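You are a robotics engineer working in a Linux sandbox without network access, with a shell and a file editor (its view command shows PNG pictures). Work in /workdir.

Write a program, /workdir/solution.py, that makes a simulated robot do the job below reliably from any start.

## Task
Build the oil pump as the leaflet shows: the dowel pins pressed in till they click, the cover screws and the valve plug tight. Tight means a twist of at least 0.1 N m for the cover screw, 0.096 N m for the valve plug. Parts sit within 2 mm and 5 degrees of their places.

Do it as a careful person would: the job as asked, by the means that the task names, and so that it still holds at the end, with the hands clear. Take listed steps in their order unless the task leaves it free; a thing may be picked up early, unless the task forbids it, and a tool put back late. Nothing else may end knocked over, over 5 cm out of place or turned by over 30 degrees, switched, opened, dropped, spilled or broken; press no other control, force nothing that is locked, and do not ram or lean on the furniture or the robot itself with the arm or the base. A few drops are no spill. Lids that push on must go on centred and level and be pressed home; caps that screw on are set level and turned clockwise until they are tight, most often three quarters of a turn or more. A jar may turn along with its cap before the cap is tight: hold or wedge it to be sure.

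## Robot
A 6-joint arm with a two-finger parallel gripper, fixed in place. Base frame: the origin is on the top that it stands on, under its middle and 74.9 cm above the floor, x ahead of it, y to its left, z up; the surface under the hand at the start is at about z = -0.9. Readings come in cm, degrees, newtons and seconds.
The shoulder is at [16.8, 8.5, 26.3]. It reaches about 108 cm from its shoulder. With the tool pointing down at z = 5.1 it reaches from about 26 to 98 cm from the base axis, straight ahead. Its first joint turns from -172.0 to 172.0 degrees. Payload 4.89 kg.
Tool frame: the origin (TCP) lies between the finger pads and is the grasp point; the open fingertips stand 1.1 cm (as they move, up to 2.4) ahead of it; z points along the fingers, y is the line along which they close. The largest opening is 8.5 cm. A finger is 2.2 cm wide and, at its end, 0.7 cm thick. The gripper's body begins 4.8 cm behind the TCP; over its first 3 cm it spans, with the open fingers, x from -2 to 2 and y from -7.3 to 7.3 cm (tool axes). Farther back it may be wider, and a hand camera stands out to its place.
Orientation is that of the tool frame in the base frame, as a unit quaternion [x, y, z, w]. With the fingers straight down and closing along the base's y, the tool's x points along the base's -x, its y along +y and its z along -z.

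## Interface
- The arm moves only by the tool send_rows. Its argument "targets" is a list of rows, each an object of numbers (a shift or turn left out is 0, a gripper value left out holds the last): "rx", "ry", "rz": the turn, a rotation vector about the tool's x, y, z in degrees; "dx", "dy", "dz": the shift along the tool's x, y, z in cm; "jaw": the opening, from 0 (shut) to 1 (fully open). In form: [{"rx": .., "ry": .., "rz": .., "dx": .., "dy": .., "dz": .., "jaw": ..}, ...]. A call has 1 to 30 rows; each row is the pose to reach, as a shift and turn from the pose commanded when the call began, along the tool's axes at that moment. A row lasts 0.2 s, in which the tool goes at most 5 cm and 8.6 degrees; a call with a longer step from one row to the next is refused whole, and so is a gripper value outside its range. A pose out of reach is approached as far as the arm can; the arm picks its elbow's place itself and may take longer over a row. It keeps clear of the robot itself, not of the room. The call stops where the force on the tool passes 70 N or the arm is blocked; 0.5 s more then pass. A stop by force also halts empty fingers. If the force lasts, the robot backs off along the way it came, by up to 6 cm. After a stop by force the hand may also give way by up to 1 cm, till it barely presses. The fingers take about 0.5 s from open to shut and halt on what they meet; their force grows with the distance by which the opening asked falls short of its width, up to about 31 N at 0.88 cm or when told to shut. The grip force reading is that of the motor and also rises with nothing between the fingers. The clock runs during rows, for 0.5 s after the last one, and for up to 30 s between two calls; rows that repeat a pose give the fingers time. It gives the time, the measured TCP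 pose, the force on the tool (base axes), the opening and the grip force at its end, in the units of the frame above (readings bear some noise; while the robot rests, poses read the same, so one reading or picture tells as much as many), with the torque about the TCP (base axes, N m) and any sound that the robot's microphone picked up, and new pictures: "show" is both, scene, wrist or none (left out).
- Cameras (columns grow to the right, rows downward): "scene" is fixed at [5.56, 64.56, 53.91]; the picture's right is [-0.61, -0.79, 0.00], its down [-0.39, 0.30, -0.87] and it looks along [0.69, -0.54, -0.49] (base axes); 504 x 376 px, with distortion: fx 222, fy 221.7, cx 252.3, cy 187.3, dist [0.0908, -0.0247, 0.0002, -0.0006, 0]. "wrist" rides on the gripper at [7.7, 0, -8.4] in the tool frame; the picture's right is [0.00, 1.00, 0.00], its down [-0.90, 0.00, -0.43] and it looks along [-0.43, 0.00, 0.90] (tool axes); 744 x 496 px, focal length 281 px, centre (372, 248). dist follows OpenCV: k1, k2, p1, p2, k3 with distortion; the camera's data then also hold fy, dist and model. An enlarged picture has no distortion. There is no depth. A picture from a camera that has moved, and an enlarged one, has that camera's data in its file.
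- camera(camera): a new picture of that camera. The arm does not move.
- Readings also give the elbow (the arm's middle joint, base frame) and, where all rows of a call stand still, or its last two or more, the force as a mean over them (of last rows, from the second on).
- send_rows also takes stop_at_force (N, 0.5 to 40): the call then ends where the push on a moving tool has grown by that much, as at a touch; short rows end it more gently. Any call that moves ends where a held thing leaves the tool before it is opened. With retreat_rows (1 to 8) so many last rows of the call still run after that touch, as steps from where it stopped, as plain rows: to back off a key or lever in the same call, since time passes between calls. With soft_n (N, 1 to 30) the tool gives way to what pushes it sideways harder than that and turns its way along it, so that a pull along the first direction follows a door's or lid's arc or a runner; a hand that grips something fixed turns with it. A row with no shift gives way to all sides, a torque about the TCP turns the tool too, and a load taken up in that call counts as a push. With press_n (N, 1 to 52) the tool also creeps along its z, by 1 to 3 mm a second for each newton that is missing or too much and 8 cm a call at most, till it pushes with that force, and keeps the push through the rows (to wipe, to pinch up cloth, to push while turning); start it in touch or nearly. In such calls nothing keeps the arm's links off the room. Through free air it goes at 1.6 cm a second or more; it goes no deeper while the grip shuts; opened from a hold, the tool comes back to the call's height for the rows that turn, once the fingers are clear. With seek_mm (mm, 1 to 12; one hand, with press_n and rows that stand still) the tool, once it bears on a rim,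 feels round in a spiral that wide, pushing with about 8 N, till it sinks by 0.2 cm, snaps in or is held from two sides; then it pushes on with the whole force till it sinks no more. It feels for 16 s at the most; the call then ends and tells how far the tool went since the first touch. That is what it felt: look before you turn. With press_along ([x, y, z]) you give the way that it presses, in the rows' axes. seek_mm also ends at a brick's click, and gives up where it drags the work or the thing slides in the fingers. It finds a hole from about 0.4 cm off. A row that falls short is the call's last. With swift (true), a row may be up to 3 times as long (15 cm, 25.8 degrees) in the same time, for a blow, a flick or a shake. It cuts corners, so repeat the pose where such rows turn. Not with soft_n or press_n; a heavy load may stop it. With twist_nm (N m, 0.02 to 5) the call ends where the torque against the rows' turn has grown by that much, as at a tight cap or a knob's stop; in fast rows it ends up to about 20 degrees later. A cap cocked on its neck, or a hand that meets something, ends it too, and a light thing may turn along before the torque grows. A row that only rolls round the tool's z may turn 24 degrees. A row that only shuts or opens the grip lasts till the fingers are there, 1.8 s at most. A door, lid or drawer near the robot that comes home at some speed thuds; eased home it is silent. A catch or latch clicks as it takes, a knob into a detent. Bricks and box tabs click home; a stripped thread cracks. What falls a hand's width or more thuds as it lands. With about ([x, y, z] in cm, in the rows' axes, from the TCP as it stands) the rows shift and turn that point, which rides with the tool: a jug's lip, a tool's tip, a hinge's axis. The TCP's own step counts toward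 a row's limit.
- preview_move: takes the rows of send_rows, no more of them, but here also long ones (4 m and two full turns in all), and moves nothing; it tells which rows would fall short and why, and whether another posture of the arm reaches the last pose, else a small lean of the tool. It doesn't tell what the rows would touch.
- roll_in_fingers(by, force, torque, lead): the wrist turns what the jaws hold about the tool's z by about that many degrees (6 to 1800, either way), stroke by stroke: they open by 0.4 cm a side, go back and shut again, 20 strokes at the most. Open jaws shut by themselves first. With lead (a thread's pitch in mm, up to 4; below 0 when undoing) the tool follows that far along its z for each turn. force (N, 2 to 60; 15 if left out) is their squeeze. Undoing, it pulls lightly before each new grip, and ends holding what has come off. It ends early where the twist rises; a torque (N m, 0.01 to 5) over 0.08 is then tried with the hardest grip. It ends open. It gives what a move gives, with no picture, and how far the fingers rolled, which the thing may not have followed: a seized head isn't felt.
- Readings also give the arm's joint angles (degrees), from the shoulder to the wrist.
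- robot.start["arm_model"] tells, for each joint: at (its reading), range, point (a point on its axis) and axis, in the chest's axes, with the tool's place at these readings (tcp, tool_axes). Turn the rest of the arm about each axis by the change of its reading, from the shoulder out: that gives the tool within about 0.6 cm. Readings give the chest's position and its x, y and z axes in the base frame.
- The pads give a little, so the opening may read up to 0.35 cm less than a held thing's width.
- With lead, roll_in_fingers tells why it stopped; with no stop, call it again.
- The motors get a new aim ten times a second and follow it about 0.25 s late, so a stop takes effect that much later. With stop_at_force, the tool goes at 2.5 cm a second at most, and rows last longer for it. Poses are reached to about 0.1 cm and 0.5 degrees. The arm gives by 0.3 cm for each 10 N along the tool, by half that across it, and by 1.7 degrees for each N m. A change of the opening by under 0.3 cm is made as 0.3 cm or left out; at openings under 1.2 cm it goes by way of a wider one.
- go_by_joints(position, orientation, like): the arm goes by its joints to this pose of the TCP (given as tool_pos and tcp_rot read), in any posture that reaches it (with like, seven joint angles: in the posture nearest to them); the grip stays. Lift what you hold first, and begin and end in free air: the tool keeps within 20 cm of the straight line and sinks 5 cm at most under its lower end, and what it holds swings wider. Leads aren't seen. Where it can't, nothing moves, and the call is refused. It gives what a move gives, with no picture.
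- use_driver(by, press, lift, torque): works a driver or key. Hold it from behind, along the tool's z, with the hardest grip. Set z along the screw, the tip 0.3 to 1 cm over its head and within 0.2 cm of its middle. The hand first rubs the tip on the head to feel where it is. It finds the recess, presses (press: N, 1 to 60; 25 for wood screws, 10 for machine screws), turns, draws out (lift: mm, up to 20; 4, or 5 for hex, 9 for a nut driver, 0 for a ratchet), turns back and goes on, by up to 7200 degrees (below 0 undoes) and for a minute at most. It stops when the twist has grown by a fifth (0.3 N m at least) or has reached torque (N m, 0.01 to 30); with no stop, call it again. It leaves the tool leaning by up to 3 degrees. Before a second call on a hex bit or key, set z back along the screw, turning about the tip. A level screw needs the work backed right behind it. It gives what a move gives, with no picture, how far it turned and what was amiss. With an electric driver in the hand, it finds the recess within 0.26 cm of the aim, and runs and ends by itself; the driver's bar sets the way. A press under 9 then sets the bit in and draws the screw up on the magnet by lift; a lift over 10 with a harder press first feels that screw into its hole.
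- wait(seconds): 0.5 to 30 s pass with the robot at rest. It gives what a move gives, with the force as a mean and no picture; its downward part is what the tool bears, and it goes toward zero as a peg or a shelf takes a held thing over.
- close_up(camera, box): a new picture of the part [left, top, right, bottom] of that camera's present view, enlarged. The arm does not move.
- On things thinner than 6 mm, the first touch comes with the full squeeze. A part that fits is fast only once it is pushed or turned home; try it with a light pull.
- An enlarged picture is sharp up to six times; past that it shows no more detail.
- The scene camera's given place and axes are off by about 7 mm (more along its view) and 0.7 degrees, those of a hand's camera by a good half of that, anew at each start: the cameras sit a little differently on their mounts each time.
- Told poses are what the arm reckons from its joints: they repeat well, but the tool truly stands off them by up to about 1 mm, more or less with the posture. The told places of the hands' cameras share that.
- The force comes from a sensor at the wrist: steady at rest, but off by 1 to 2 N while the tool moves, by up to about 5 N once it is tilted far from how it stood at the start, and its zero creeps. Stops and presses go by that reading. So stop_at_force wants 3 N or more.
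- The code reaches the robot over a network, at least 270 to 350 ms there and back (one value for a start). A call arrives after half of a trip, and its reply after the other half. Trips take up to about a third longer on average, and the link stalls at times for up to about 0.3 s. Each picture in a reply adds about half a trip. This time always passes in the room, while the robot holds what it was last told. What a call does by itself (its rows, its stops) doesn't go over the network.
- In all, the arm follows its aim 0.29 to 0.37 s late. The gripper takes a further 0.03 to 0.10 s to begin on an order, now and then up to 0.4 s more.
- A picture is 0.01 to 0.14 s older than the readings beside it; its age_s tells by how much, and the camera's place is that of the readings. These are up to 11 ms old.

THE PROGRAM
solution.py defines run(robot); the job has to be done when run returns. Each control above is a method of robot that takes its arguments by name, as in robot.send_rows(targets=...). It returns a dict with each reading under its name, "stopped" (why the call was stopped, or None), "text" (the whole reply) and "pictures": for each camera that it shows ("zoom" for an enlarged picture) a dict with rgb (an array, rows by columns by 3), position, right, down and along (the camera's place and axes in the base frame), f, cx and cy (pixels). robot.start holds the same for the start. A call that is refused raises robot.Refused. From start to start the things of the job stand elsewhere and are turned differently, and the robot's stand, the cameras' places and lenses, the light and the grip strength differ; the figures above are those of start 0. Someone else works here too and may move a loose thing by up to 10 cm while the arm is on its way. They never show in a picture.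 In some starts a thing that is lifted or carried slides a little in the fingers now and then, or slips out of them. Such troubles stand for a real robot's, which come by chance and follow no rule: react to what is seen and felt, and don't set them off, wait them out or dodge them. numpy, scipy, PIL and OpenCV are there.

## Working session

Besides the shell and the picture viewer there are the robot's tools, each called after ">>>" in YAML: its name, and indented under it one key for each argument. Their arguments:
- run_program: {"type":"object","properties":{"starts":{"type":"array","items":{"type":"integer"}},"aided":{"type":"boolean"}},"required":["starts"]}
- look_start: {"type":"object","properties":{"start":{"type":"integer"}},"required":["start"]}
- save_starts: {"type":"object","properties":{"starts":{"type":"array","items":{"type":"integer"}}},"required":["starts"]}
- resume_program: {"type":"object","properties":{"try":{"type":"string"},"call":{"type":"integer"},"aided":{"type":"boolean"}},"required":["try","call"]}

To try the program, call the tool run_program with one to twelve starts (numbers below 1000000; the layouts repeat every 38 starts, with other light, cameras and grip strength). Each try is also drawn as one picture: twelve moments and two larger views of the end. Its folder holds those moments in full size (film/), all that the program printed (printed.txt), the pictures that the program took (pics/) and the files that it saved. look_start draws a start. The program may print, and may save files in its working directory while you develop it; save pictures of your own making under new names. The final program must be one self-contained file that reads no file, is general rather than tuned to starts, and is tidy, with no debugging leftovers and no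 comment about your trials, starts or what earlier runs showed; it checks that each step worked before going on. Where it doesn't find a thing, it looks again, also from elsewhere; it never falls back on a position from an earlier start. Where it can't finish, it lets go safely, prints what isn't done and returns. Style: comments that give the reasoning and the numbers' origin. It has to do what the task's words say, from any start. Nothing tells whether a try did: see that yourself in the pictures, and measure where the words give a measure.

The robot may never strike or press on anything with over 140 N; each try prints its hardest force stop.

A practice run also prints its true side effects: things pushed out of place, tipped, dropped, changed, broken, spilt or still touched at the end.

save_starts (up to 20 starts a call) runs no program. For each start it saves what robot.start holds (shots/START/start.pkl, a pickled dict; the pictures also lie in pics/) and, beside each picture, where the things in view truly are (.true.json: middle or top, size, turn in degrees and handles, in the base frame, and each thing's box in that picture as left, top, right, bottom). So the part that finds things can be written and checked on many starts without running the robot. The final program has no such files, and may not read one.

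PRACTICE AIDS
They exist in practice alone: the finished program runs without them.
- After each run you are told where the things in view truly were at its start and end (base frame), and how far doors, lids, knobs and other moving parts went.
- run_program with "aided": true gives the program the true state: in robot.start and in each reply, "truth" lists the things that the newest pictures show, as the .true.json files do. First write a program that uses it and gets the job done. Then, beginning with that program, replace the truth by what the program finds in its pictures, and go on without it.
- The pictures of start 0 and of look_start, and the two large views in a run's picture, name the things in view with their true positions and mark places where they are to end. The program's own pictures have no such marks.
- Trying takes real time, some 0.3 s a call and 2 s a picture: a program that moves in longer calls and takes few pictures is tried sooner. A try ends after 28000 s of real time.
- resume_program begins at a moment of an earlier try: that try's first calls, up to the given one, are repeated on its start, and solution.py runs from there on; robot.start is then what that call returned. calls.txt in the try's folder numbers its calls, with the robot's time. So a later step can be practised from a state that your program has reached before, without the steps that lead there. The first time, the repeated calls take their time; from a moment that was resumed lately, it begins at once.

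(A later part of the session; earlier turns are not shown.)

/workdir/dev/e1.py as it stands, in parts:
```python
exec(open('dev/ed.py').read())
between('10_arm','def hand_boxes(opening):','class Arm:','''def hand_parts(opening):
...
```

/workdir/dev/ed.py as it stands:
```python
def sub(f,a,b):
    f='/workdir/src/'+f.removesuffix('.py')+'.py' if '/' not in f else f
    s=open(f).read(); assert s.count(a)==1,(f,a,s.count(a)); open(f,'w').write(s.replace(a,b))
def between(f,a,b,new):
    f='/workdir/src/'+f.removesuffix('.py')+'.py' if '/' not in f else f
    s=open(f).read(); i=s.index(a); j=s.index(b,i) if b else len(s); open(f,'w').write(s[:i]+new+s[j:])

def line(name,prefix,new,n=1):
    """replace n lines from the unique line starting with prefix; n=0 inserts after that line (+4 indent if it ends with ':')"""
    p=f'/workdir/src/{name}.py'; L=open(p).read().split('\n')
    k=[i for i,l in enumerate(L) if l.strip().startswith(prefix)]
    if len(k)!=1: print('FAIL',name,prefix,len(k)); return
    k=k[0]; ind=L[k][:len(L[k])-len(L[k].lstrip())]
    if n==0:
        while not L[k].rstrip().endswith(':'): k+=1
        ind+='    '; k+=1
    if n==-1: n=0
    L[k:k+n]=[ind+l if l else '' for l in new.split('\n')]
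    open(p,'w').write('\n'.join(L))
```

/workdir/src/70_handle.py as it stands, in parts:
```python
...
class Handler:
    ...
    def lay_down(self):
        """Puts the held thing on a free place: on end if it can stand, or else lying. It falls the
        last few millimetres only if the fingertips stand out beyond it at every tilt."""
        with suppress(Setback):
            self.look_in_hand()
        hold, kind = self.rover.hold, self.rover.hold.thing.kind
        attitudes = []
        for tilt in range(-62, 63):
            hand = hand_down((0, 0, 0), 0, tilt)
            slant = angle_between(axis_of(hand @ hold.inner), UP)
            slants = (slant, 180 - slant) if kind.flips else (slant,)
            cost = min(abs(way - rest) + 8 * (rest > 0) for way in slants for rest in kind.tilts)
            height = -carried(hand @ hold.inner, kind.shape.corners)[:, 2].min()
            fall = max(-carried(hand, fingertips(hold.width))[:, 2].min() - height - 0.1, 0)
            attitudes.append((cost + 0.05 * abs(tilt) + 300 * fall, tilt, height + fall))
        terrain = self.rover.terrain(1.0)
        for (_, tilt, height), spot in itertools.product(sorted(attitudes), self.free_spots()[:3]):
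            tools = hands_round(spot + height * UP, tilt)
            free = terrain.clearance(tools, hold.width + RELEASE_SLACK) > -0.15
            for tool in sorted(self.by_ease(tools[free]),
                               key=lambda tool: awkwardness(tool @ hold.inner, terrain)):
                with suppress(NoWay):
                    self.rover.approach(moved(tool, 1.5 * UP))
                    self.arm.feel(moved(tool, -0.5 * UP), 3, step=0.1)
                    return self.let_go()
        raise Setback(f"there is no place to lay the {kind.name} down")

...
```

```bash
cd /workdir && cat > /tmp/e.py <<'E'
exec(open('dev/ed.py').read())
sub('src/70_handle.py','''        attitudes = []
        for tilt in range(-62, 63):
''','''        attitudes = []  # costs are in degrees off a resting pose; a fall of 1 mm counts as 30
        for tilt in range(-62, 63):
''')
E
python3 /tmp/e.py && bash mk.sh dbg dbg2 && python3 -c "
import random
random.seed(77); L=list(range(38)); random.shuffle(L); M=list(range(38)); random.shuffle(M)
print([38*random.randrange(3000,26000)+k for k in L+M])"
```

```text
[592543, 129936, 157703, 179046, 731379, 901534, 163106, 559843, 652942, 260818, 432793, 741571, 814809, 971039, 722724, 183687, 924166, 701105, 975604, 929009, 232530, 297540, 485373, 775411, 228340, 135385, 718546, 553502, 631351, 830697, 114908, 191462, 713457, 296359, 147265, 986872, 124204, 412734, 223801, 943958, 694589, 255251, 599913, 706609, 242379, 282902, 412056, 439632, 375411, 221041, 315108, 318547, 299738, 145237, 176906, 404559, 948807, 738478, 586132, 831922, 862494, 633648, 723537, 744563, 447464, 858932, 242291, 701026, 888239, 630783, 481359, 787556, 457980, 472184, 679012, 349483]
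```

>>> run_program:
  starts: [24591,24358,26973,48073,46755,1397,47501,53917,56224,27452,592543,129936]

```text
start 24591: the program ran to its end; ended at 2048 s after 975 calls; force stops 0; side effects: none; picture: runs/058_start24591/film.png
truly, at the start (base frame, cm): outer rotor middle [81.7, -28.4, 3.3], turned 124.0 degrees; inner rotor middle [59.6, -6.0, 1.2], turned -154.0 degrees; pump cover middle [54.8, -28.1, 0.7], turned 34.0 degrees; relief plunger middle [61.5, 1.3, -0.1], turned -139.0 degrees; relief spring middle [40.1, -0.1, 0.3], turned -167.0 degrees; dowel pin middle [43.8, 5.4, -0.4], turned 90.0 degrees; dowel pin middle [70.6, 0.5, -0.4], turned 0.0 degrees; cover screw middle [80.3, -5.7, -0.4], turned 30.0 degrees; cover screw middle [54.1, -14.4, -0.4], turned 158.0 degrees; valve plug middle [52.2, 25.0, 0.3], turned 89.0 degrees; stubby screwdriver middle [44.8, -9.3, 4.8], turned -139.0 degrees; leaflet middle [35.6, -33.1, 12.5], turned 131.0 degrees; screwdriver stand middle [45.1, -9.1, 1.3], turned 126.0 degrees; rotor block middle [80.8, -24.7, 0.7], turned 104.0 degrees; screw block middle [52.6, 9.2, 0.1], turned 129.0 degrees
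truly, at the end (base frame, cm): pump cover middle [67.3, -11.4, 6.7], turned 129.0 degrees; dowel pin middle [68.7, -14.5, 5.4], turned -75.0 degrees; dowel pin middle [64.6, -9.5, 5.3], turned 128.0 degrees; cover screw middle [64.9, -13.4, 5.2], turned -170.0 degrees; cover screw middle [67.5, -7.3, 5.2], turned 9.0 degrees; cover screw middle [71.5, -12.1, 5.2], turned -90.0 degrees; valve plug middle [62.7, -4.8, 6.3], turned 70.0 degrees; stubby screwdriver middle [44.5, -9.2, 4.8], turned -141.0 degrees; screw block middle [52.6, 9.2, 0.1], turned 129.0 degrees; rotor block middle [80.8, -24.7, 0.7], turned 104.0 degrees; screwdriver stand middle [44.9, -8.9, 1.3], turned 126.0 degrees
The pump is built.

start 24358: the program ran to its end; ended at 2076 s after 985 calls; force stops 0; side effects: none; picture: runs/058_start24358/film.png
truly, at the start (base frame, cm): outer rotor middle [73.5, -28.9, 3.6], turned 143.0 degrees; inner rotor middle [46.1, -8.0, 2.4], turned -86.0 degrees; pump cover middle [58.0, -32.4, 1.0], turned 138.0 degrees; relief plunger middle [30.5, 8.3, 0.5], turned -161.0 degrees; relief spring middle [40.3, 1.8, 0.6], turned 131.0 degrees; dowel pin middle [60.7, 2.5, -0.1], turned -45.0 degrees; dowel pin middle [64.7, -8.9, 0.4], turned 41.0 degrees; cover screw middle [55.8, 28.5, -0.1], turned 174.0 degrees; cover screw middle [31.1, 21.6, -0.1], turned -179.0 degrees; cover screw middle [28.3, 19.6, -0.1], turned 87.0 degrees; valve plug middle [53.3, 16.6, 0.6], turned -84.0 degrees; screw block middle [42.2, 9.2, 0.4], turned 130.0 degrees; stubby screwdriver middle [33.5, -3.5, 5.1], turned -123.0 degrees; screwdriver stand middle [33.7, -3.2, 1.6], turned 142.0 degrees
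truly, at the end (base frame, cm): pump cover middle [57.4, -11.1, 7.0], turned 130.0 degrees; dowel pin middle [58.8, -14.2, 5.6], turned -109.0 degrees; dowel pin middle [54.5, -9.2, 5.6], turned -53.0 degrees; cover screw middle [57.5, -7.0, 5.5], turned 57.0 degrees; cover screw middle [61.5, -11.7, 5.5], turned -21.0 degrees; cover screw middle [54.9, -13.2, 5.5], turned -143.0 degrees; valve plug middle [52.6, -4.6, 6.6], turned 10.0 degrees; stubby screwdriver middle [33.7, -2.7, 5.1], turned 52.0 degrees; screw block middle [42.2, 9.2, 0.4], turned 130.0 degrees; rotor block middle [71.4, -25.8, 1.0], turned 123.0 degrees; screwdriver stand middle [33.5, -3.0, 1.6], turned 142.0 degrees; leaflet middle [32.8, -36.0, 12.8], turned 143.0 degrees
tightening the cover screws: the screwdriver cannot be seated as it is held
The pump is built.

start 26973: the program ran to its end; ended at 1382 s after 1142 calls; force stops 0; side effects: none; picture: runs/058_start26973/film.png
truly, at the start (base frame, cm): outer rotor middle [81.6, -7.3, 3.7], turned 144.0 degrees; inner rotor middle [54.4, -4.7, 2.5], turned 98.0 degrees; pump cover middle [64.3, -12.0, 1.1], turned -18.0 degrees; relief plunger middle [48.4, -10.6, 0.6], turned 149.0 degrees; relief spring middle [62.2, 24.8, 0.7], turned 0.0 degrees; dowel pin middle [67.0, 12.4, 0.0], turned -100.0 degrees; cover screw middle [29.9, 8.3, 0.0], turned -133.0 degrees; cover screw middle [47.4, 6.6, 0.0], turned -89.0 degrees; cover screw middle [53.5, 26.4, 0.0], turned 132.0 degrees; valve plug middle [65.7, 17.3, 0.7], turned -51.0 degrees; screw block middle [44.3, 18.7, 0.5], turned 140.0 degrees; stubby screwdriver middle [36.6, 3.1, 5.3], turned -134.0 degrees
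truly, at the end (base frame, cm): outer rotor middle [63.1, 1.8, 4.4], turned 143.0 degrees; inner rotor middle [62.9, 2.0, 4.5], turned -37.0 degrees; pump cover middle [64.3, -12.0, 1.1], turned -18.0 degrees; relief plunger middle [48.4, -10.6, 0.6], turned 149.0 degrees; relief spring middle [62.2, 24.8, 0.7], turned 0.0 degrees; dowel pin middle [59.7, 2.7, 5.8], turned 140.0 degrees; dowel pin middle [59.2, -13.4, 0.0], turned -10.0 degrees; cover screw middle [47.4, 6.6, 0.0], turned -89.0 degrees; cover screw middle [53.5, 26.4, 0.0], turned 132.0 degrees; valve plug middle [65.7, 17.3, 0.7], turned -51.0 degrees; stubby screwdriver middle [36.6, 3.1, 5.3], turned -134.0 degrees; screwdriver stand middle [36.9, 3.4, 1.7], turned 131.0 degrees; screw block middle [44.3, 18.7, 0.5], turned 140.0 degrees; leaflet middle [42.1, -26.8, 12.9], turned 142.0 degrees; rotor block middle [79.5, -4.1, 1.1], turned 124.0 degrees
the inner rotor: a move ended early: stopped in row 10: the held thing left the tool; the commanded pose is now the measured one
Stopped, as no dowel pin was found. Not done: dowel pin 2, the cover, setting cover screw 1, setting cover screw 2, setting cover screw 3, tightening the cover screws, the relief plunger, the relief spring, the valve plug.

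start 48073: the program ran to its end; ended at 2237 s after 959 calls; force stops 0; side effects: none; picture: runs/058_start48073/film.png
truly, at the start (base frame, cm): outer rotor middle [38.9, -10.0, 3.4], turned -26.0 degrees; inner rotor middle [47.4, -8.2, 2.2], turned -45.0 degrees; pump cover middle [57.6, -12.0, 0.8], turned 38.0 degrees; relief plunger middle [43.5, -36.1, 0.3], turned -63.0 degrees; dowel pin middle [82.0, -42.5, -0.3], turned 19.0 degrees; cover screw middle [64.6, -54.7, -0.3], turned 126.0 degrees; cover screw middle [61.8, -64.9, -0.3], turned -133.0 degrees; cover screw middle [54.2, -39.2, -0.3], turned -94.0 degrees; valve plug middle [65.7, -50.6, 0.4], turned -117.0 degrees
truly, at the end (base frame, cm): pump cover middle [54.4, -23.9, 6.8], turned -48.0 degrees; dowel pin middle [57.2, -25.8, 5.4], turned -123.0 degrees; dowel pin middle [52.8, -20.9, 5.4], turned 27.0 degrees; cover screw middle [56.7, -21.8, 5.3], turned 62.0 degrees; cover screw middle [54.3, -28.1, 5.3], turned -125.0 degrees; cover screw middle [50.2, -23.5, 5.3], turned 156.0 degrees; valve plug middle [59.3, -30.4, 6.4], turned -108.0 degrees; stubby screwdriver middle [79.1, -30.5, 4.9], turned 39.0 degrees; screwdriver stand middle [78.8, -30.8, 1.4], turned -54.0 degrees; screw block middle [70.0, -43.8, 0.2], turned -48.0 degrees; leaflet middle [87.0, -3.8, 12.6], turned -46.0 degrees; rotor block middle [41.5, -12.7, 0.8], turned -46.0 degrees
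dowel pin 1: the jaws did not close on the dowel pin
The pump is built.

start 46755: the program ran to its end; ended at 1894 s after 871 calls; force stops 0; side effects: none; picture: runs/058_start46755/film.png
truly, at the start (base frame, cm): outer rotor middle [87.2, -24.5, 3.4], turned 147.0 degrees; inner rotor middle [80.2, -36.6, 2.2], turned -44.0 degrees; pump cover middle [67.9, 5.0, 0.8], turned 123.0 degrees; relief plunger middle [46.5, -2.5, 0.3], turned -57.0 degrees; relief spring middle [62.8, -3.8, 1.2], turned 43.0 degrees; cover screw middle [53.8, -21.7, -0.3], turned -101.0 degrees; cover screw middle [46.7, 26.1, -0.3], turned 126.0 degrees; cover screw middle [62.0, -23.2, -0.3], turned -66.0 degrees; valve plug middle [48.2, -15.5, 0.4], turned -154.0 degrees; screw block middle [48.3, 9.4, 0.2], turned 132.0 degrees; screwdriver stand middle [40.1, -11.1, 1.4], turned 120.0 degrees
truly, at the end (base frame, cm): pump cover middle [64.0, -10.4, 6.8], turned 132.0 degrees; dowel pin middle [61.2, -8.6, 5.4], turned 131.0 degrees; dowel pin middle [65.5, -13.4, 5.5], turned -107.0 degrees; cover screw middle [61.6, -12.5, 5.3], turned -76.0 degrees; cover screw middle [64.0, -6.2, 5.3], turned 46.0 degrees; cover screw middle [68.2, -10.9, 5.3], turned -112.0 degrees; valve plug middle [59.0, -4.0, 6.4], turned -168.0 degrees; stubby screwdriver middle [39.7, -11.2, 4.9], turned -145.0 degrees; screw block middle [48.3, 9.4, 0.2], turned 132.0 degrees; rotor block middle [84.9, -21.5, 0.8], turned 127.0 degrees; screwdriver stand middle [40.0, -11.0, 1.4], turned 120.0 degrees
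The pump is built.

start 1397: the program ran to its end; ended at 2144 s after 1052 calls; force stops 0; side effects: none; picture: runs/058_start1397/film.png
truly, at the start (base frame, cm): relief spring middle [36.9, -13.8, 0.2], turned -85.0 degrees; dowel pin middle [58.2, -42.5, -0.4], turned -93.0 degrees; cover screw middle [29.4, -25.4, -0.4], turned 135.0 degrees; cover screw middle [61.6, -45.4, -0.4], turned 73.0 degrees; cover screw middle [37.9, -33.8, -0.4], turned 101.0 degrees; valve plug middle [54.1, -48.1, 1.0], turned -67.0 degrees; screw block middle [47.7, -24.9, 0.0], turned 95.0 degrees
truly, at the end (base frame, cm): pump cover middle [48.5, -50.3, 6.6], turned 96.0 degrees; dowel pin middle [47.9, -53.6, 5.3], turned -86.0 degrees; dowel pin middle [47.3, -47.1, 5.3], turned 120.0 degrees; cover screw middle [45.4, -50.6, 5.2], turned 153.0 degrees; cover screw middle [51.6, -53.1, 5.2], turned 28.0 degrees; cover screw middle [51.0, -46.9, 5.2], turned -35.0 degrees; valve plug middle [48.4, -42.2, 6.3], turned -84.0 degrees; stubby screwdriver middle [33.7, -43.4, 4.8], turned 167.0 degrees; screwdriver stand middle [34.2, -43.5, 1.3], turned 74.0 degrees; leaflet middle [15.6, -52.6, 12.4], turned 102.0 degrees; screw block middle [47.7, -24.9, 0.0], turned 95.0 degrees; rotor block middle [62.5, -69.9, 0.6], turned 109.0 degrees
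the outer rotor: the outer rotor is not seen in its place
the inner rotor: the inner rotor is no longer seen in its place
dowel pin 2: the dowel pin cannot be seated as it is held
The pump is built.

start 47501: the program ran to its end; ended at 2066 s after 977 calls; force stops 0; side effects: none; picture: runs/058_start47501/film.png
truly, at the start (base frame, cm): outer rotor middle [81.2, -27.8, 3.7], turned 161.0 degrees; inner rotor middle [51.0, -21.8, 2.5], turned -93.0 degrees; pump cover middle [67.2, -39.0, 1.1], turned -143.0 degrees; relief plunger middle [32.6, -4.0, 0.6], turned 143.0 degrees; relief spring middle [44.2, -18.4, 0.7], turned -158.0 degrees; dowel pin middle [33.3, 1.0, 0.0], turned 140.0 degrees; dowel pin middle [47.8, 24.9, 0.0], turned 95.0 degrees; cover screw middle [81.6, 0.6, 0.0], turned 20.0 degrees; cover screw middle [58.8, 3.7, 0.0], turned 138.0 degrees; valve plug middle [62.7, 19.0, 0.7], turned -118.0 degrees; stubby screwdriver middle [39.7, -9.0, 5.2], turned -124.0 degrees; screwdriver stand middle [39.9, -8.7, 1.7], turned 141.0 degrees; leaflet middle [31.7, -29.0, 12.9], turned 127.0 degrees; screw block middle [44.9, 7.9, 0.5], turned 132.0 degrees
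truly, at the end (base frame, cm): pump cover middle [60.6, -12.0, 7.1], turned 131.0 degrees; dowel pin middle [62.0, -15.1, 5.7], turned -83.0 degrees; dowel pin middle [57.7, -10.2, 5.8], turned 132.0 degrees; cover screw middle [64.7, -12.5, 5.6], turned -28.0 degrees; cover screw middle [60.5, -7.9, 5.6], turned 50.0 degrees; cover screw middle [58.1, -14.2, 5.6], turned -166.0 degrees; valve plug middle [55.6, -5.6, 6.7], turned -109.0 degrees; stubby screwdriver middle [39.5, -9.0, 5.2], turned -125.0 degrees; screwdriver stand middle [39.8, -8.7, 1.7], turned 141.0 degrees; screw block middle [44.9, 7.9, 0.5], turned 132.0 degrees; rotor block middle [78.2, -25.4, 1.1], turned 141.0 degrees; leaflet middle [31.7, -29.0, 12.9], turned 127.0 degrees
the inner rotor: a move ended early: stopped in row 5: the held thing left the tool; the commanded pose is now the measured one
The pump is built.

start 53917: the program ran to its end; ended at 1954 s after 913 calls; force stops 0; side effects: none; picture: runs/058_start53917/film.png
truly, at the start (base frame, cm): outer rotor middle [82.2, 49.5, 3.4], turned -161.0 degrees; inner rotor middle [58.0, 22.3, 2.2], turned 61.0 degrees; pump cover middle [79.8, 25.6, 0.8], turned 87.0 degrees; relief plunger middle [45.0, 59.5, 0.3], turned 105.0 degrees; dowel pin middle [53.7, 27.4, -0.3], turned 179.0 degrees; dowel pin middle [46.2, 43.8, 0.5], turned 33.0 degrees; cover screw middle [25.7, 56.6, -0.3], turned 81.0 degrees; cover screw middle [64.1, 56.4, -0.3], turned 11.0 degrees; cover screw middle [45.9, 55.8, -0.3], turned 69.0 degrees; valve plug middle [15.3, 53.8, 0.4], turned 129.0 degrees; stubby screwdriver middle [38.5, 28.9, 5.0], turned -90.0 degrees; screwdriver stand middle [38.5, 29.3,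 1.4], turned 175.0 degrees; leaflet middle [42.9, 5.8, 12.6], turned 171.0 degrees; screw block middle [32.4, 44.0, 0.2], turned 177.0 degrees; rotor block middle [78.4, 49.5, 0.8], turned 179.0 degrees
truly, at the end (base frame, cm): pump cover middle [57.5, 40.9, 6.8], turned 177.0 degrees; dowel pin middle [60.8, 39.9, 5.5], turned 28.0 degrees; dowel pin middle [54.2, 40.3, 5.5], turned 76.0 degrees; cover screw middle [60.8, 43.6, 5.3], turned -12.0 degrees; cover screw middle [57.3, 37.8, 5.3], turned -60.0 degrees; cover screw middle [54.6, 43.9, 5.3], turned 126.0 degrees; valve plug middle [49.5, 42.0, 6.4], turned 117.0 degrees; stubby screwdriver middle [38.3, 28.9, 5.0], turned -91.0 degrees; screwdriver stand middle [38.3, 29.2, 1.4], turned 175.0 degrees; rotor block middle [78.4, 49.5, 0.8], turned 179.0 degrees; screw block middle [32.4, 44.0, 0.2], turned 177.0 degrees; leaflet middle [42.9, 5.8, 12.6], turned 171.0 degrees
The pump is built.

start 56224: the program ran to its end; ended at 2393 s after 1223 calls; force stops 0; side effects: none; picture: runs/058_start56224/film.png
truly, at the start (base frame, cm): outer rotor middle [50.5, -64.1, 3.7], turned 108.0 degrees; inner rotor middle [57.2, -38.3, 2.5], turned -134.0 degrees; pump cover middle [30.5, -44.2, 1.1], turned -82.0 degrees; relief plunger middle [37.4, -37.7, 0.7], turned -158.0 degrees; relief spring middle [49.3, -1.5, 0.7], turned 73.0 degrees; dowel pin middle [43.6, -35.8, 0.8], turned -176.0 degrees; dowel pin middle [63.8, -36.6, 0.1], turned -72.0 degrees; cover screw middle [36.4, -9.8, 0.1], turned 169.0 degrees; cover screw middle [28.8, -35.0, 0.1], turned 103.0 degrees; cover screw middle [32.1, 1.7, 0.1], turned 84.0 degrees; valve plug middle [57.9, -30.3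, 0.7], turned -14.0 degrees; screw block middle [45.9, -16.9, 0.5], turned 91.0 degrees; stubby screwdriver middle [32.1, -26.8, 5.3], turned 176.0 degrees; screwdriver stand middle [32.5, -26.8, 1.8], turned 81.0 degrees
truly, at the end (base frame, cm): pump cover middle [44.8, -42.1, 7.1], turned 91.0 degrees; cover screw middle [47.6, -39.0, 5.7], turned -30.0 degrees; valve plug middle [45.3, -34.1, 6.7], turned -28.0 degrees; stubby screwdriver middle [32.2, -26.9, 5.3], turned 179.0 degrees; rotor block middle [50.6, -60.3, 1.1], turned 88.0 degrees; screwdriver stand middle [32.6, -27.0, 1.8], turned 81.0 degrees; screw block middle [45.9, -16.9, 0.5], turned 91.0 degrees; leaflet middle [10.2, -36.3, 12.9], turned 78.0 degrees
tightening the cover screws: the screwdriver has slipped
The pump is built.

start 27452: the program ran to its end; ended at 1878 s after 899 calls; force stops 0; side effects: none; picture: runs/058_start27452/film.png
truly, at the start (base frame, cm): outer rotor middle [31.3, -17.2, 3.9], turned -21.0 degrees; inner rotor middle [48.1, -25.9, 3.5], turned -91.0 degrees; pump cover middle [35.8, -5.1, 1.2], turned -121.0 degrees; relief plunger middle [72.3, -34.7, 0.8], turned -121.0 degrees; dowel pin middle [30.4, -31.9, 0.2], turned 12.0 degrees; cover screw middle [51.9, -51.7, 0.2], turned -55.0 degrees; cover screw middle [73.6, -44.1, 0.2], turned -95.0 degrees; cover screw middle [77.7, -55.2, 0.2], turned -83.0 degrees; valve plug middle [78.5, -35.1, 0.8], turned 28.0 degrees; rotor block middle [34.2, -19.8, 1.2], turned -41.0 degrees
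truly, at the end (base frame, cm): pump cover middle [45.5, -30.6, 7.2], turned -40.0 degrees; dowel pin middle [43.6, -27.8, 6.0], turned 79.0 degrees; dowel pin middle [48.6, -32.0, 5.9], turned -27.0 degrees; cover screw middle [41.4, -30.7, 5.8], turned 154.0 degrees; cover screw middle [46.1, -34.7, 5.8], turned -148.0 degrees; cover screw middle [47.6, -28.2, 5.8], turned -29.0 degrees; valve plug middle [51.3, -36.3, 6.9], turned 20.0 degrees; stubby screwdriver middle [65.5, -25.4, 5.4], turned 67.0 degrees; rotor block middle [34.2, -19.8, 1.2], turned -41.0 degrees; screwdriver stand middle [65.3, -25.7, 1.9], turned -26.0 degrees; screw block middle [63.8, -48.2, 0.6], turned -40.0 degrees
the inner rotor: a move ended early: stopped in row 4: the held thing left the tool; the commanded pose is now the measured one
The pump is built.

start 592543: the program ran to its end; ended at 1887 s after 937 calls; force stops 0; side effects: none; picture: runs/058_start592543/film.png
truly, at the start (base frame, cm): outer rotor middle [40.7, -77.9, 3.5], turned 88.0 degrees; inner rotor middle [46.2, -48.0, 2.3], turned 164.0 degrees; pump cover middle [25.3, -79.7, 0.8], turned 70.0 degrees; relief plunger middle [32.5, -49.5, 1.2], turned -59.0 degrees; relief spring middle [21.8, -24.9, 0.4], turned -84.0 degrees; dowel pin middle [22.9, -63.7, -0.2], turned 141.0 degrees; dowel pin middle [46.7, -53.9, -0.2], turned 36.0 degrees; cover screw middle [35.4, -7.0, -0.2], turned 93.0 degrees; cover screw middle [48.9, -31.9, -0.2], turned -83.0 degrees; cover screw middle [22.8, -55.2, -0.2], turned 87.0 degrees; valve plug middle [54.1, -27.1, 0.4], turned 150.0 degrees; stubby screwdriver middle [17.9, -35.6, 5.0], turned 165.0 degrees; screwdriver stand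 middle [18.3, -35.7, 1.5], turned 71.0 degrees; leaflet middle [-2.0, -58.0, 12.6], turned 91.0 degrees; screw block middle [38.0, -28.7, 0.2], turned 87.0 degrees
truly, at the end (base frame, cm): pump cover middle [35.2, -54.0, 6.8], turned 88.0 degrees; dowel pin middle [34.5, -50.6, 5.5], turned 34.0 degrees; dowel pin middle [34.1, -57.1, 5.6], turned -127.0 degrees; cover screw middle [37.9, -57.2, 5.4], turned -35.0 degrees; cover screw middle [38.1, -50.9, 5.4], turned 11.0 degrees; cover screw middle [32.0, -53.8, 5.4], turned -129.0 degrees; valve plug middle [36.2, -45.9, 6.5], turned 147.0 degrees; stubby screwdriver middle [17.9, -35.5, 5.0], turned 165.0 degrees; rotor block middle [42.1, -74.4, 0.8], turned 68.0 degrees; screw block middle [38.0, -28.7, 0.2], turned 87.0 degrees; screwdriver stand middle [18.3, -35.6, 1.5], turned 71.0 degrees; leaflet middle [-2.0, -58.0, 12.6], turned 91.0 degrees
The pump is built.

start 129936: the program ran to its end; ended at 2086 s after 976 calls; force stops 0; side effects: none; picture: runs/058_start129936/film.png
truly, at the start (base frame, cm): outer rotor middle [45.8, -76.4, 3.8], turned 140.0 degrees; inner rotor middle [57.6, -62.3, 0.9], turned -80.0 degrees; pump cover middle [26.8, -69.0, 1.1], turned 12.0 degrees; relief plunger middle [43.5, -12.7, 0.7], turned -45.0 degrees; relief spring middle [65.4, -25.6, 0.7], turned -29.0 degrees; dowel pin middle [59.6, -50.8, 0.1], turned -40.0 degrees; dowel pin middle [55.2, -52.4, 0.1], turned 147.0 degrees; cover screw middle [58.6, -38.4, 0.1], turned -90.0 degrees; cover screw middle [37.5, -20.9, 0.1], turned 103.0 degrees; valve plug middle [35.9, -15.1, 0.7], turned -2.0 degrees; screw block middle [46.0, -29.7, 0.5], turned 90.0 degrees
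truly, at the end (base frame, cm): pump cover middle [44.2, -55.0, 7.1], turned 89.0 degrees; dowel pin middle [43.2, -58.2, 5.9], turned -92.0 degrees; dowel pin middle [43.3, -51.7, 5.8], turned 88.0 degrees; cover screw middle [47.0, -51.9, 5.7], turned 49.0 degrees; cover screw middle [41.0, -54.9, 5.7], turned 156.0 degrees; cover screw middle [47.0, -58.1, 5.7], turned -43.0 degrees; valve plug middle [44.9, -46.9, 6.8], turned 29.0 degrees; stubby screwdriver middle [27.0, -45.1, 5.3], turned 173.0 degrees; rotor block middle [43.9, -73.1, 1.1], turned 120.0 degrees; screwdriver stand middle [27.5, -45.2, 1.8], turned 80.0 degrees; screw block middle [46.0, -29.7, 0.5], turned 90.0 degrees; leaflet middle [9.0, -60.6, 13.0], turned 85.0 degrees
The pump is built.
```

```bash
cd /workdir && ls runs | tail -30 && df -h . | tail -1 && cat runs/058_start26973/log.txt | tail -80
```

```text
046_start29240
046_start30938
046_start33432
046_start54907
046_start70693
046_start74380
057_start12471
057_start14039
057_start16462
057_start21692
057_start24358
057_start24591
057_start26973
057_start30938
057_start6205
057_start64780
057_start70693
057_start73960
058_start129936
058_start1397
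058_start24358
058_start24591
058_start26973
058_start27452
058_start46755
058_start47501
058_start48073
058_start53917
058_start56224
058_start592543
/dev/vda        252G  7.6G   74G  10% /
[362 509]  seated dowel pin 0.72 [3.27 1.53 0.74] t0.2 h-32 y0.0
[366 515]    hover [-0.   -0.01  0.02] 0.86
[374 528]    ! None None [] [3.23 1.55 2.72] t179.7 h81 y70.0 F[-2.2, 0.1, 9.6] Tz0.0 o0.81 snap
[386 540]  seated dowel pin 0.80 [3.23 1.48 0.14] t2.6 h98 y-0.0
[386 540] STEP dowel pin 2
[395 552]  locate dowel pin False 0.06 [-1.23 12.86 -5.64] t86.2 h-95 y-96.8 moved 0.00
[410 572] sort_out (16, 16) ['dowel pin']
[419 583]  examine [-3.4  7.2 -5.8] [(0.22, 'dowel pin'), (0.0, 'dowel pin')] NOTHING
[428 594]  examine [ 5.9  0.3 -1.6] [(0.0, 'dowel pin'), (0.0, 'dowel pin')] NOTHING
[437 604]  examine [-8.   5.3 -5.4] [(0.0, 'dowel pin'), (0.0, 'dowel pin')] NOTHING
[446 615]  examine [13.6  6.3 -5.4] [(0.0, 'dowel pin'), (0.0, 'dowel pin')] NOTHING
[455 628]  examine [ 3.5 20.1 -5.4] [(0.0, 'dowel pin'), (0.0, 'dowel pin')] NOTHING
[455 628]   still missing ['dowel pin']
[470 647] sort_out (16, 16) ['dowel pin']
[479 658]  examine [ 7.5 -3.5 -5. ] [(0.0, 'dowel pin'), (0.0, 'dowel pin')] NOTHING
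[488 668]  examine [ 5.2  0.3 -1.6] [(0.0, 'dowel pin'), (0.0, 'dowel pin')] NOTHING
[497 679]  examine [  8.7 -12.1  -5.4] [(0.0, 'dowel pin'), (0.0, 'dowel pin')] NOTHING
[506 690]  examine [-7.8  5.4 -5.4] [(0.0, 'dowel pin'), (0.0, 'dowel pin')] NOTHING
[515 700]  examine [-8.3 -1.1 -5.4] [(0.0, 'dowel pin'), (0.0, 'dowel pin')] NOTHING
[515 700]   still missing ['dowel pin']
[524 711]  examine [ 4.8  2.  -4.6] [(0.0, 'dowel pin'), (0.0, 'dowel pin')] NOTHING
[533 722]  examine [ 6.4  2.  -4.6] [(0.0, 'dowel pin'), (0.0, 'dowel pin')] NOTHING
[542 732]  examine [ 6.9 -2.2 -4.6] [(0.23, 'dowel pin'), (0.0, 'dowel pin')] NOTHING
[551 741]  examine [ 4.9 -3.  -4.6] [(0.0, 'dowel pin'), (0.0, 'dowel pin')] NOTHING
[599 775] sort_out (55, 36) ['dowel pin']
[608 791]  examine [ 7.8 -3.6 -4.9] [(0.01, 'dowel pin'), (0.01, 'dowel pin')] NOTHING
[617 800]  examine [ 5.7  1.2 -2.1] [(0.36, 'dowel pin'), (0.35, 'dowel pin')] NOTHING
[626 809]  examine [ 4.5 -1.7 -1.8] [(0.3, 'dowel pin'), (0.0, 'dowel pin')] NOTHING
[635 819]  examine [-8.2 -1.7 -5.4] [(0.0, 'dowel pin'), (0.32, 'dowel pin')] NOTHING
[644 829]  examine [-6.   7.5 -5.4] [(0.0, 'dowel pin'), (0.0, 'dowel pin')] NOTHING
[653 840]  examine [16.8  5.7 -5.4] [(0.0, 'dowel pin'), (0.0, 'dowel pin')] NOTHING
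[662 850]  examine [ 15.3 -16.   -5.4] [(0.0, 'dowel pin'), (0.0, 'dowel pin')] NOTHING
[662 850]   still missing ['dowel pin']
[677 871] sort_out (16, 16) ['dowel pin']
[686 881]  examine [-8.3 -1.9 -5.4] [(0.0, 'dowel pin'), (0.35, 'dowel pin')] NOTHING
[686 881]   still missing ['dowel pin']
[701 900] sort_out (16, 16) ['dowel pin']
[710 911]  examine [ 8.4 -3.4 -4.9] [(0.0, 'dowel pin'), (0.06, 'dowel pin')] NOTHING
[719 922]  examine [23.6 15.5 -1.2] [(0.0, 'dowel pin'), (0.0, 'dowel pin')] NOTHING
[728 932]  examine [17.4  6.1 -5.4] [(0.0, 'dowel pin'), (0.0, 'dowel pin')] NOTHING
[737 944]  examine [35.7  4.1 -5.4] [(0.0, 'dowel pin'), (0.0, 'dowel pin')] NOTHING
[737 944]   still missing ['dowel pin']
[752 963] sort_out (16, 16) ['dowel pin']
[761 975]  examine [19.4 21.1 -5.7] [(0.0, 'dowel pin'), (0.0, 'dowel pin')] NOTHING
[770 987]  examine [ 4.7 19.8 -5.4] [(0.0, 'dowel pin'), (0.0, 'dowel pin')] NOTHING
[779 997]  examine [16.7  5.7 -5.4] [(0.0, 'dowel pin'), (0.0, 'dowel pin')] NOTHING
[788 1008]  examine [28.4 17.1 -5.4] [(0.0, 'dowel pin'), (0.0, 'dowel pin')] NOTHING
[797 1019]  examine [22.9 17.4 -1.2] [(0.0, 'dowel pin'), (0.0, 'dowel pin')] NOTHING
[806 1030]  examine [20.7 17.8 -1.2] [(0.0, 'dowel pin'), (0.0, 'dowel pin')] NOTHING
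[806 1030]   still missing ['dowel pin']
[831 1047]    preview 24 [-50. -15. 124. 103.  62.  79.] [ 30. -34. 129. 102. 102. -20.] would fall short: row 24 (row 24: the arm would meet the robot's body; short by 0.3 cm and 2.0 degrees; no clear posture reaches the last pose from here; it does with the tool turned by [-11.0, 10.0, -4.0] degrees about the base a
[832 1047]    preview 30 [-50. -15. 124. 103.  62.  79.] [ 30. -34. 129. 102. 102. -20.] would fall short: row 30 (row 30: the arm would meet the robot's body; short by 1.5 cm and 1.0 degrees; no clear posture reaches the last pose from here; it does with the tool turned by [-11.0, 10.0, -4.0] degrees about the base a
[856 1069] sort_out (77.0, 50.4) ['dowel pin']
[865 1086]  examine [ 7.7 -3.6 -4.9] [(0.05, 'dowel pin'), (0.0, 'dowel pin')] NOTHING
[874 1096]  examine [ 5.8 -1.3 -2. ] [(0.0, 'dowel pin'), (0.0, 'dowel pin')] NOTHING
[883 1107]  examine [-9.  -2.5 -5.8] [(0.32, 'dowel pin'), (0.38, 'dowel pin')] NOTHING
[892 1117]  examine [ 4.5 19.3 -5.4] [(0.0, 'dowel pin'), (0.0, 'dowel pin')] NOTHING
[901 1127]  examine [16.8  5.8 -5.4] [(0.0, 'dowel pin'), (0.0, 'dowel pin')] NOTHING
[910 1139]  examine [14.8  4.8 -5.4] [(0.0, 'dowel pin'), (0.0, 'dowel pin')] NOTHING
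[919 1149]  examine [-6.   7.4 -5.4] [(0.0, 'dowel pin'), (0.0, 'dowel pin')] NOTHING
[919 1149]   still missing ['dowel pin']
[967 1179] sort_out (38.5, 25.2) ['dowel pin']
[976 1194]  examine [ 8.  -3.5 -5.2] [(0.01, 'dowel pin'), (0.01, 'dowel pin')] NOTHING
[985 1204]  examine [ 4.5 -1.8 -1.6] [(0.31, 'dowel pin'), (0.0, 'dowel pin')] NOTHING
[994 1215]  examine [-3.   7.  -5.4] [(0.32, 'dowel pin'), (0.26, 'dowel pin')] NOTHING
[1003 1224]  examine [-8.2 -1.9 -5.4] [(0.0, 'dowel pin'), (0.0, 'dowel pin')] NOTHING
[1012 1234]  examine [-6.3  7.3 -5.4] [(0.36, 'dowel pin'), (0.0, 'dowel pin')] NOTHING
[1021 1245]  examine [ 6.2  0.  -1.6] [(0.0, 'dowel pin'), (0.22, 'dowel pin')] NOTHING
[1030 1256]  examine [ 4.8  0.8 -1.6] [(0.0, 'dowel pin'), (0.0, 'dowel pin')] NOTHING
[1030 1256]   still missing ['dowel pin']
[1078 1296] sort_out (66.0, 43.199999999999996) ['dowel pin']
[1087 1314]  examine [ 7.6 -3.6 -4.9] [(0.0, 'dowel pin'), (0.0, 'dowel pin')] NOTHING
[1096 1325]  examine [ 65.5 -15.5  -5.4] [(0.27, 'dowel pin'), (0.25, 'dowel pin')] NOTHING
[1105 1338]  examine [-8.2 -1.4 -5.4] [(0.0, 'dowel pin'), (0.29, 'dowel pin')] NOTHING
[1114 1348]  examine [ 5.2 -1.4 -1.6] [(0.0, 'dowel pin'), (0.0, 'dowel pin')] NOTHING
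[1123 1360]  examine [  7.5 -12.   -5.4] [(0.0, 'dowel pin'), (0.0, 'dowel pin')] NOTHING
[1132 1370]  examine [16.7  5.8 -5.4] [(0.0, 'dowel pin'), (0.0, 'dowel pin')] NOTHING
[1141 1379]  examine [14.7  4.8 -5.4] [(0.0, 'dowel pin'), (0.0, 'dowel pin')] NOTHING
[1141 1379]   still missing ['dowel pin']
[1142 1382] END cpu 106 MB 524
```

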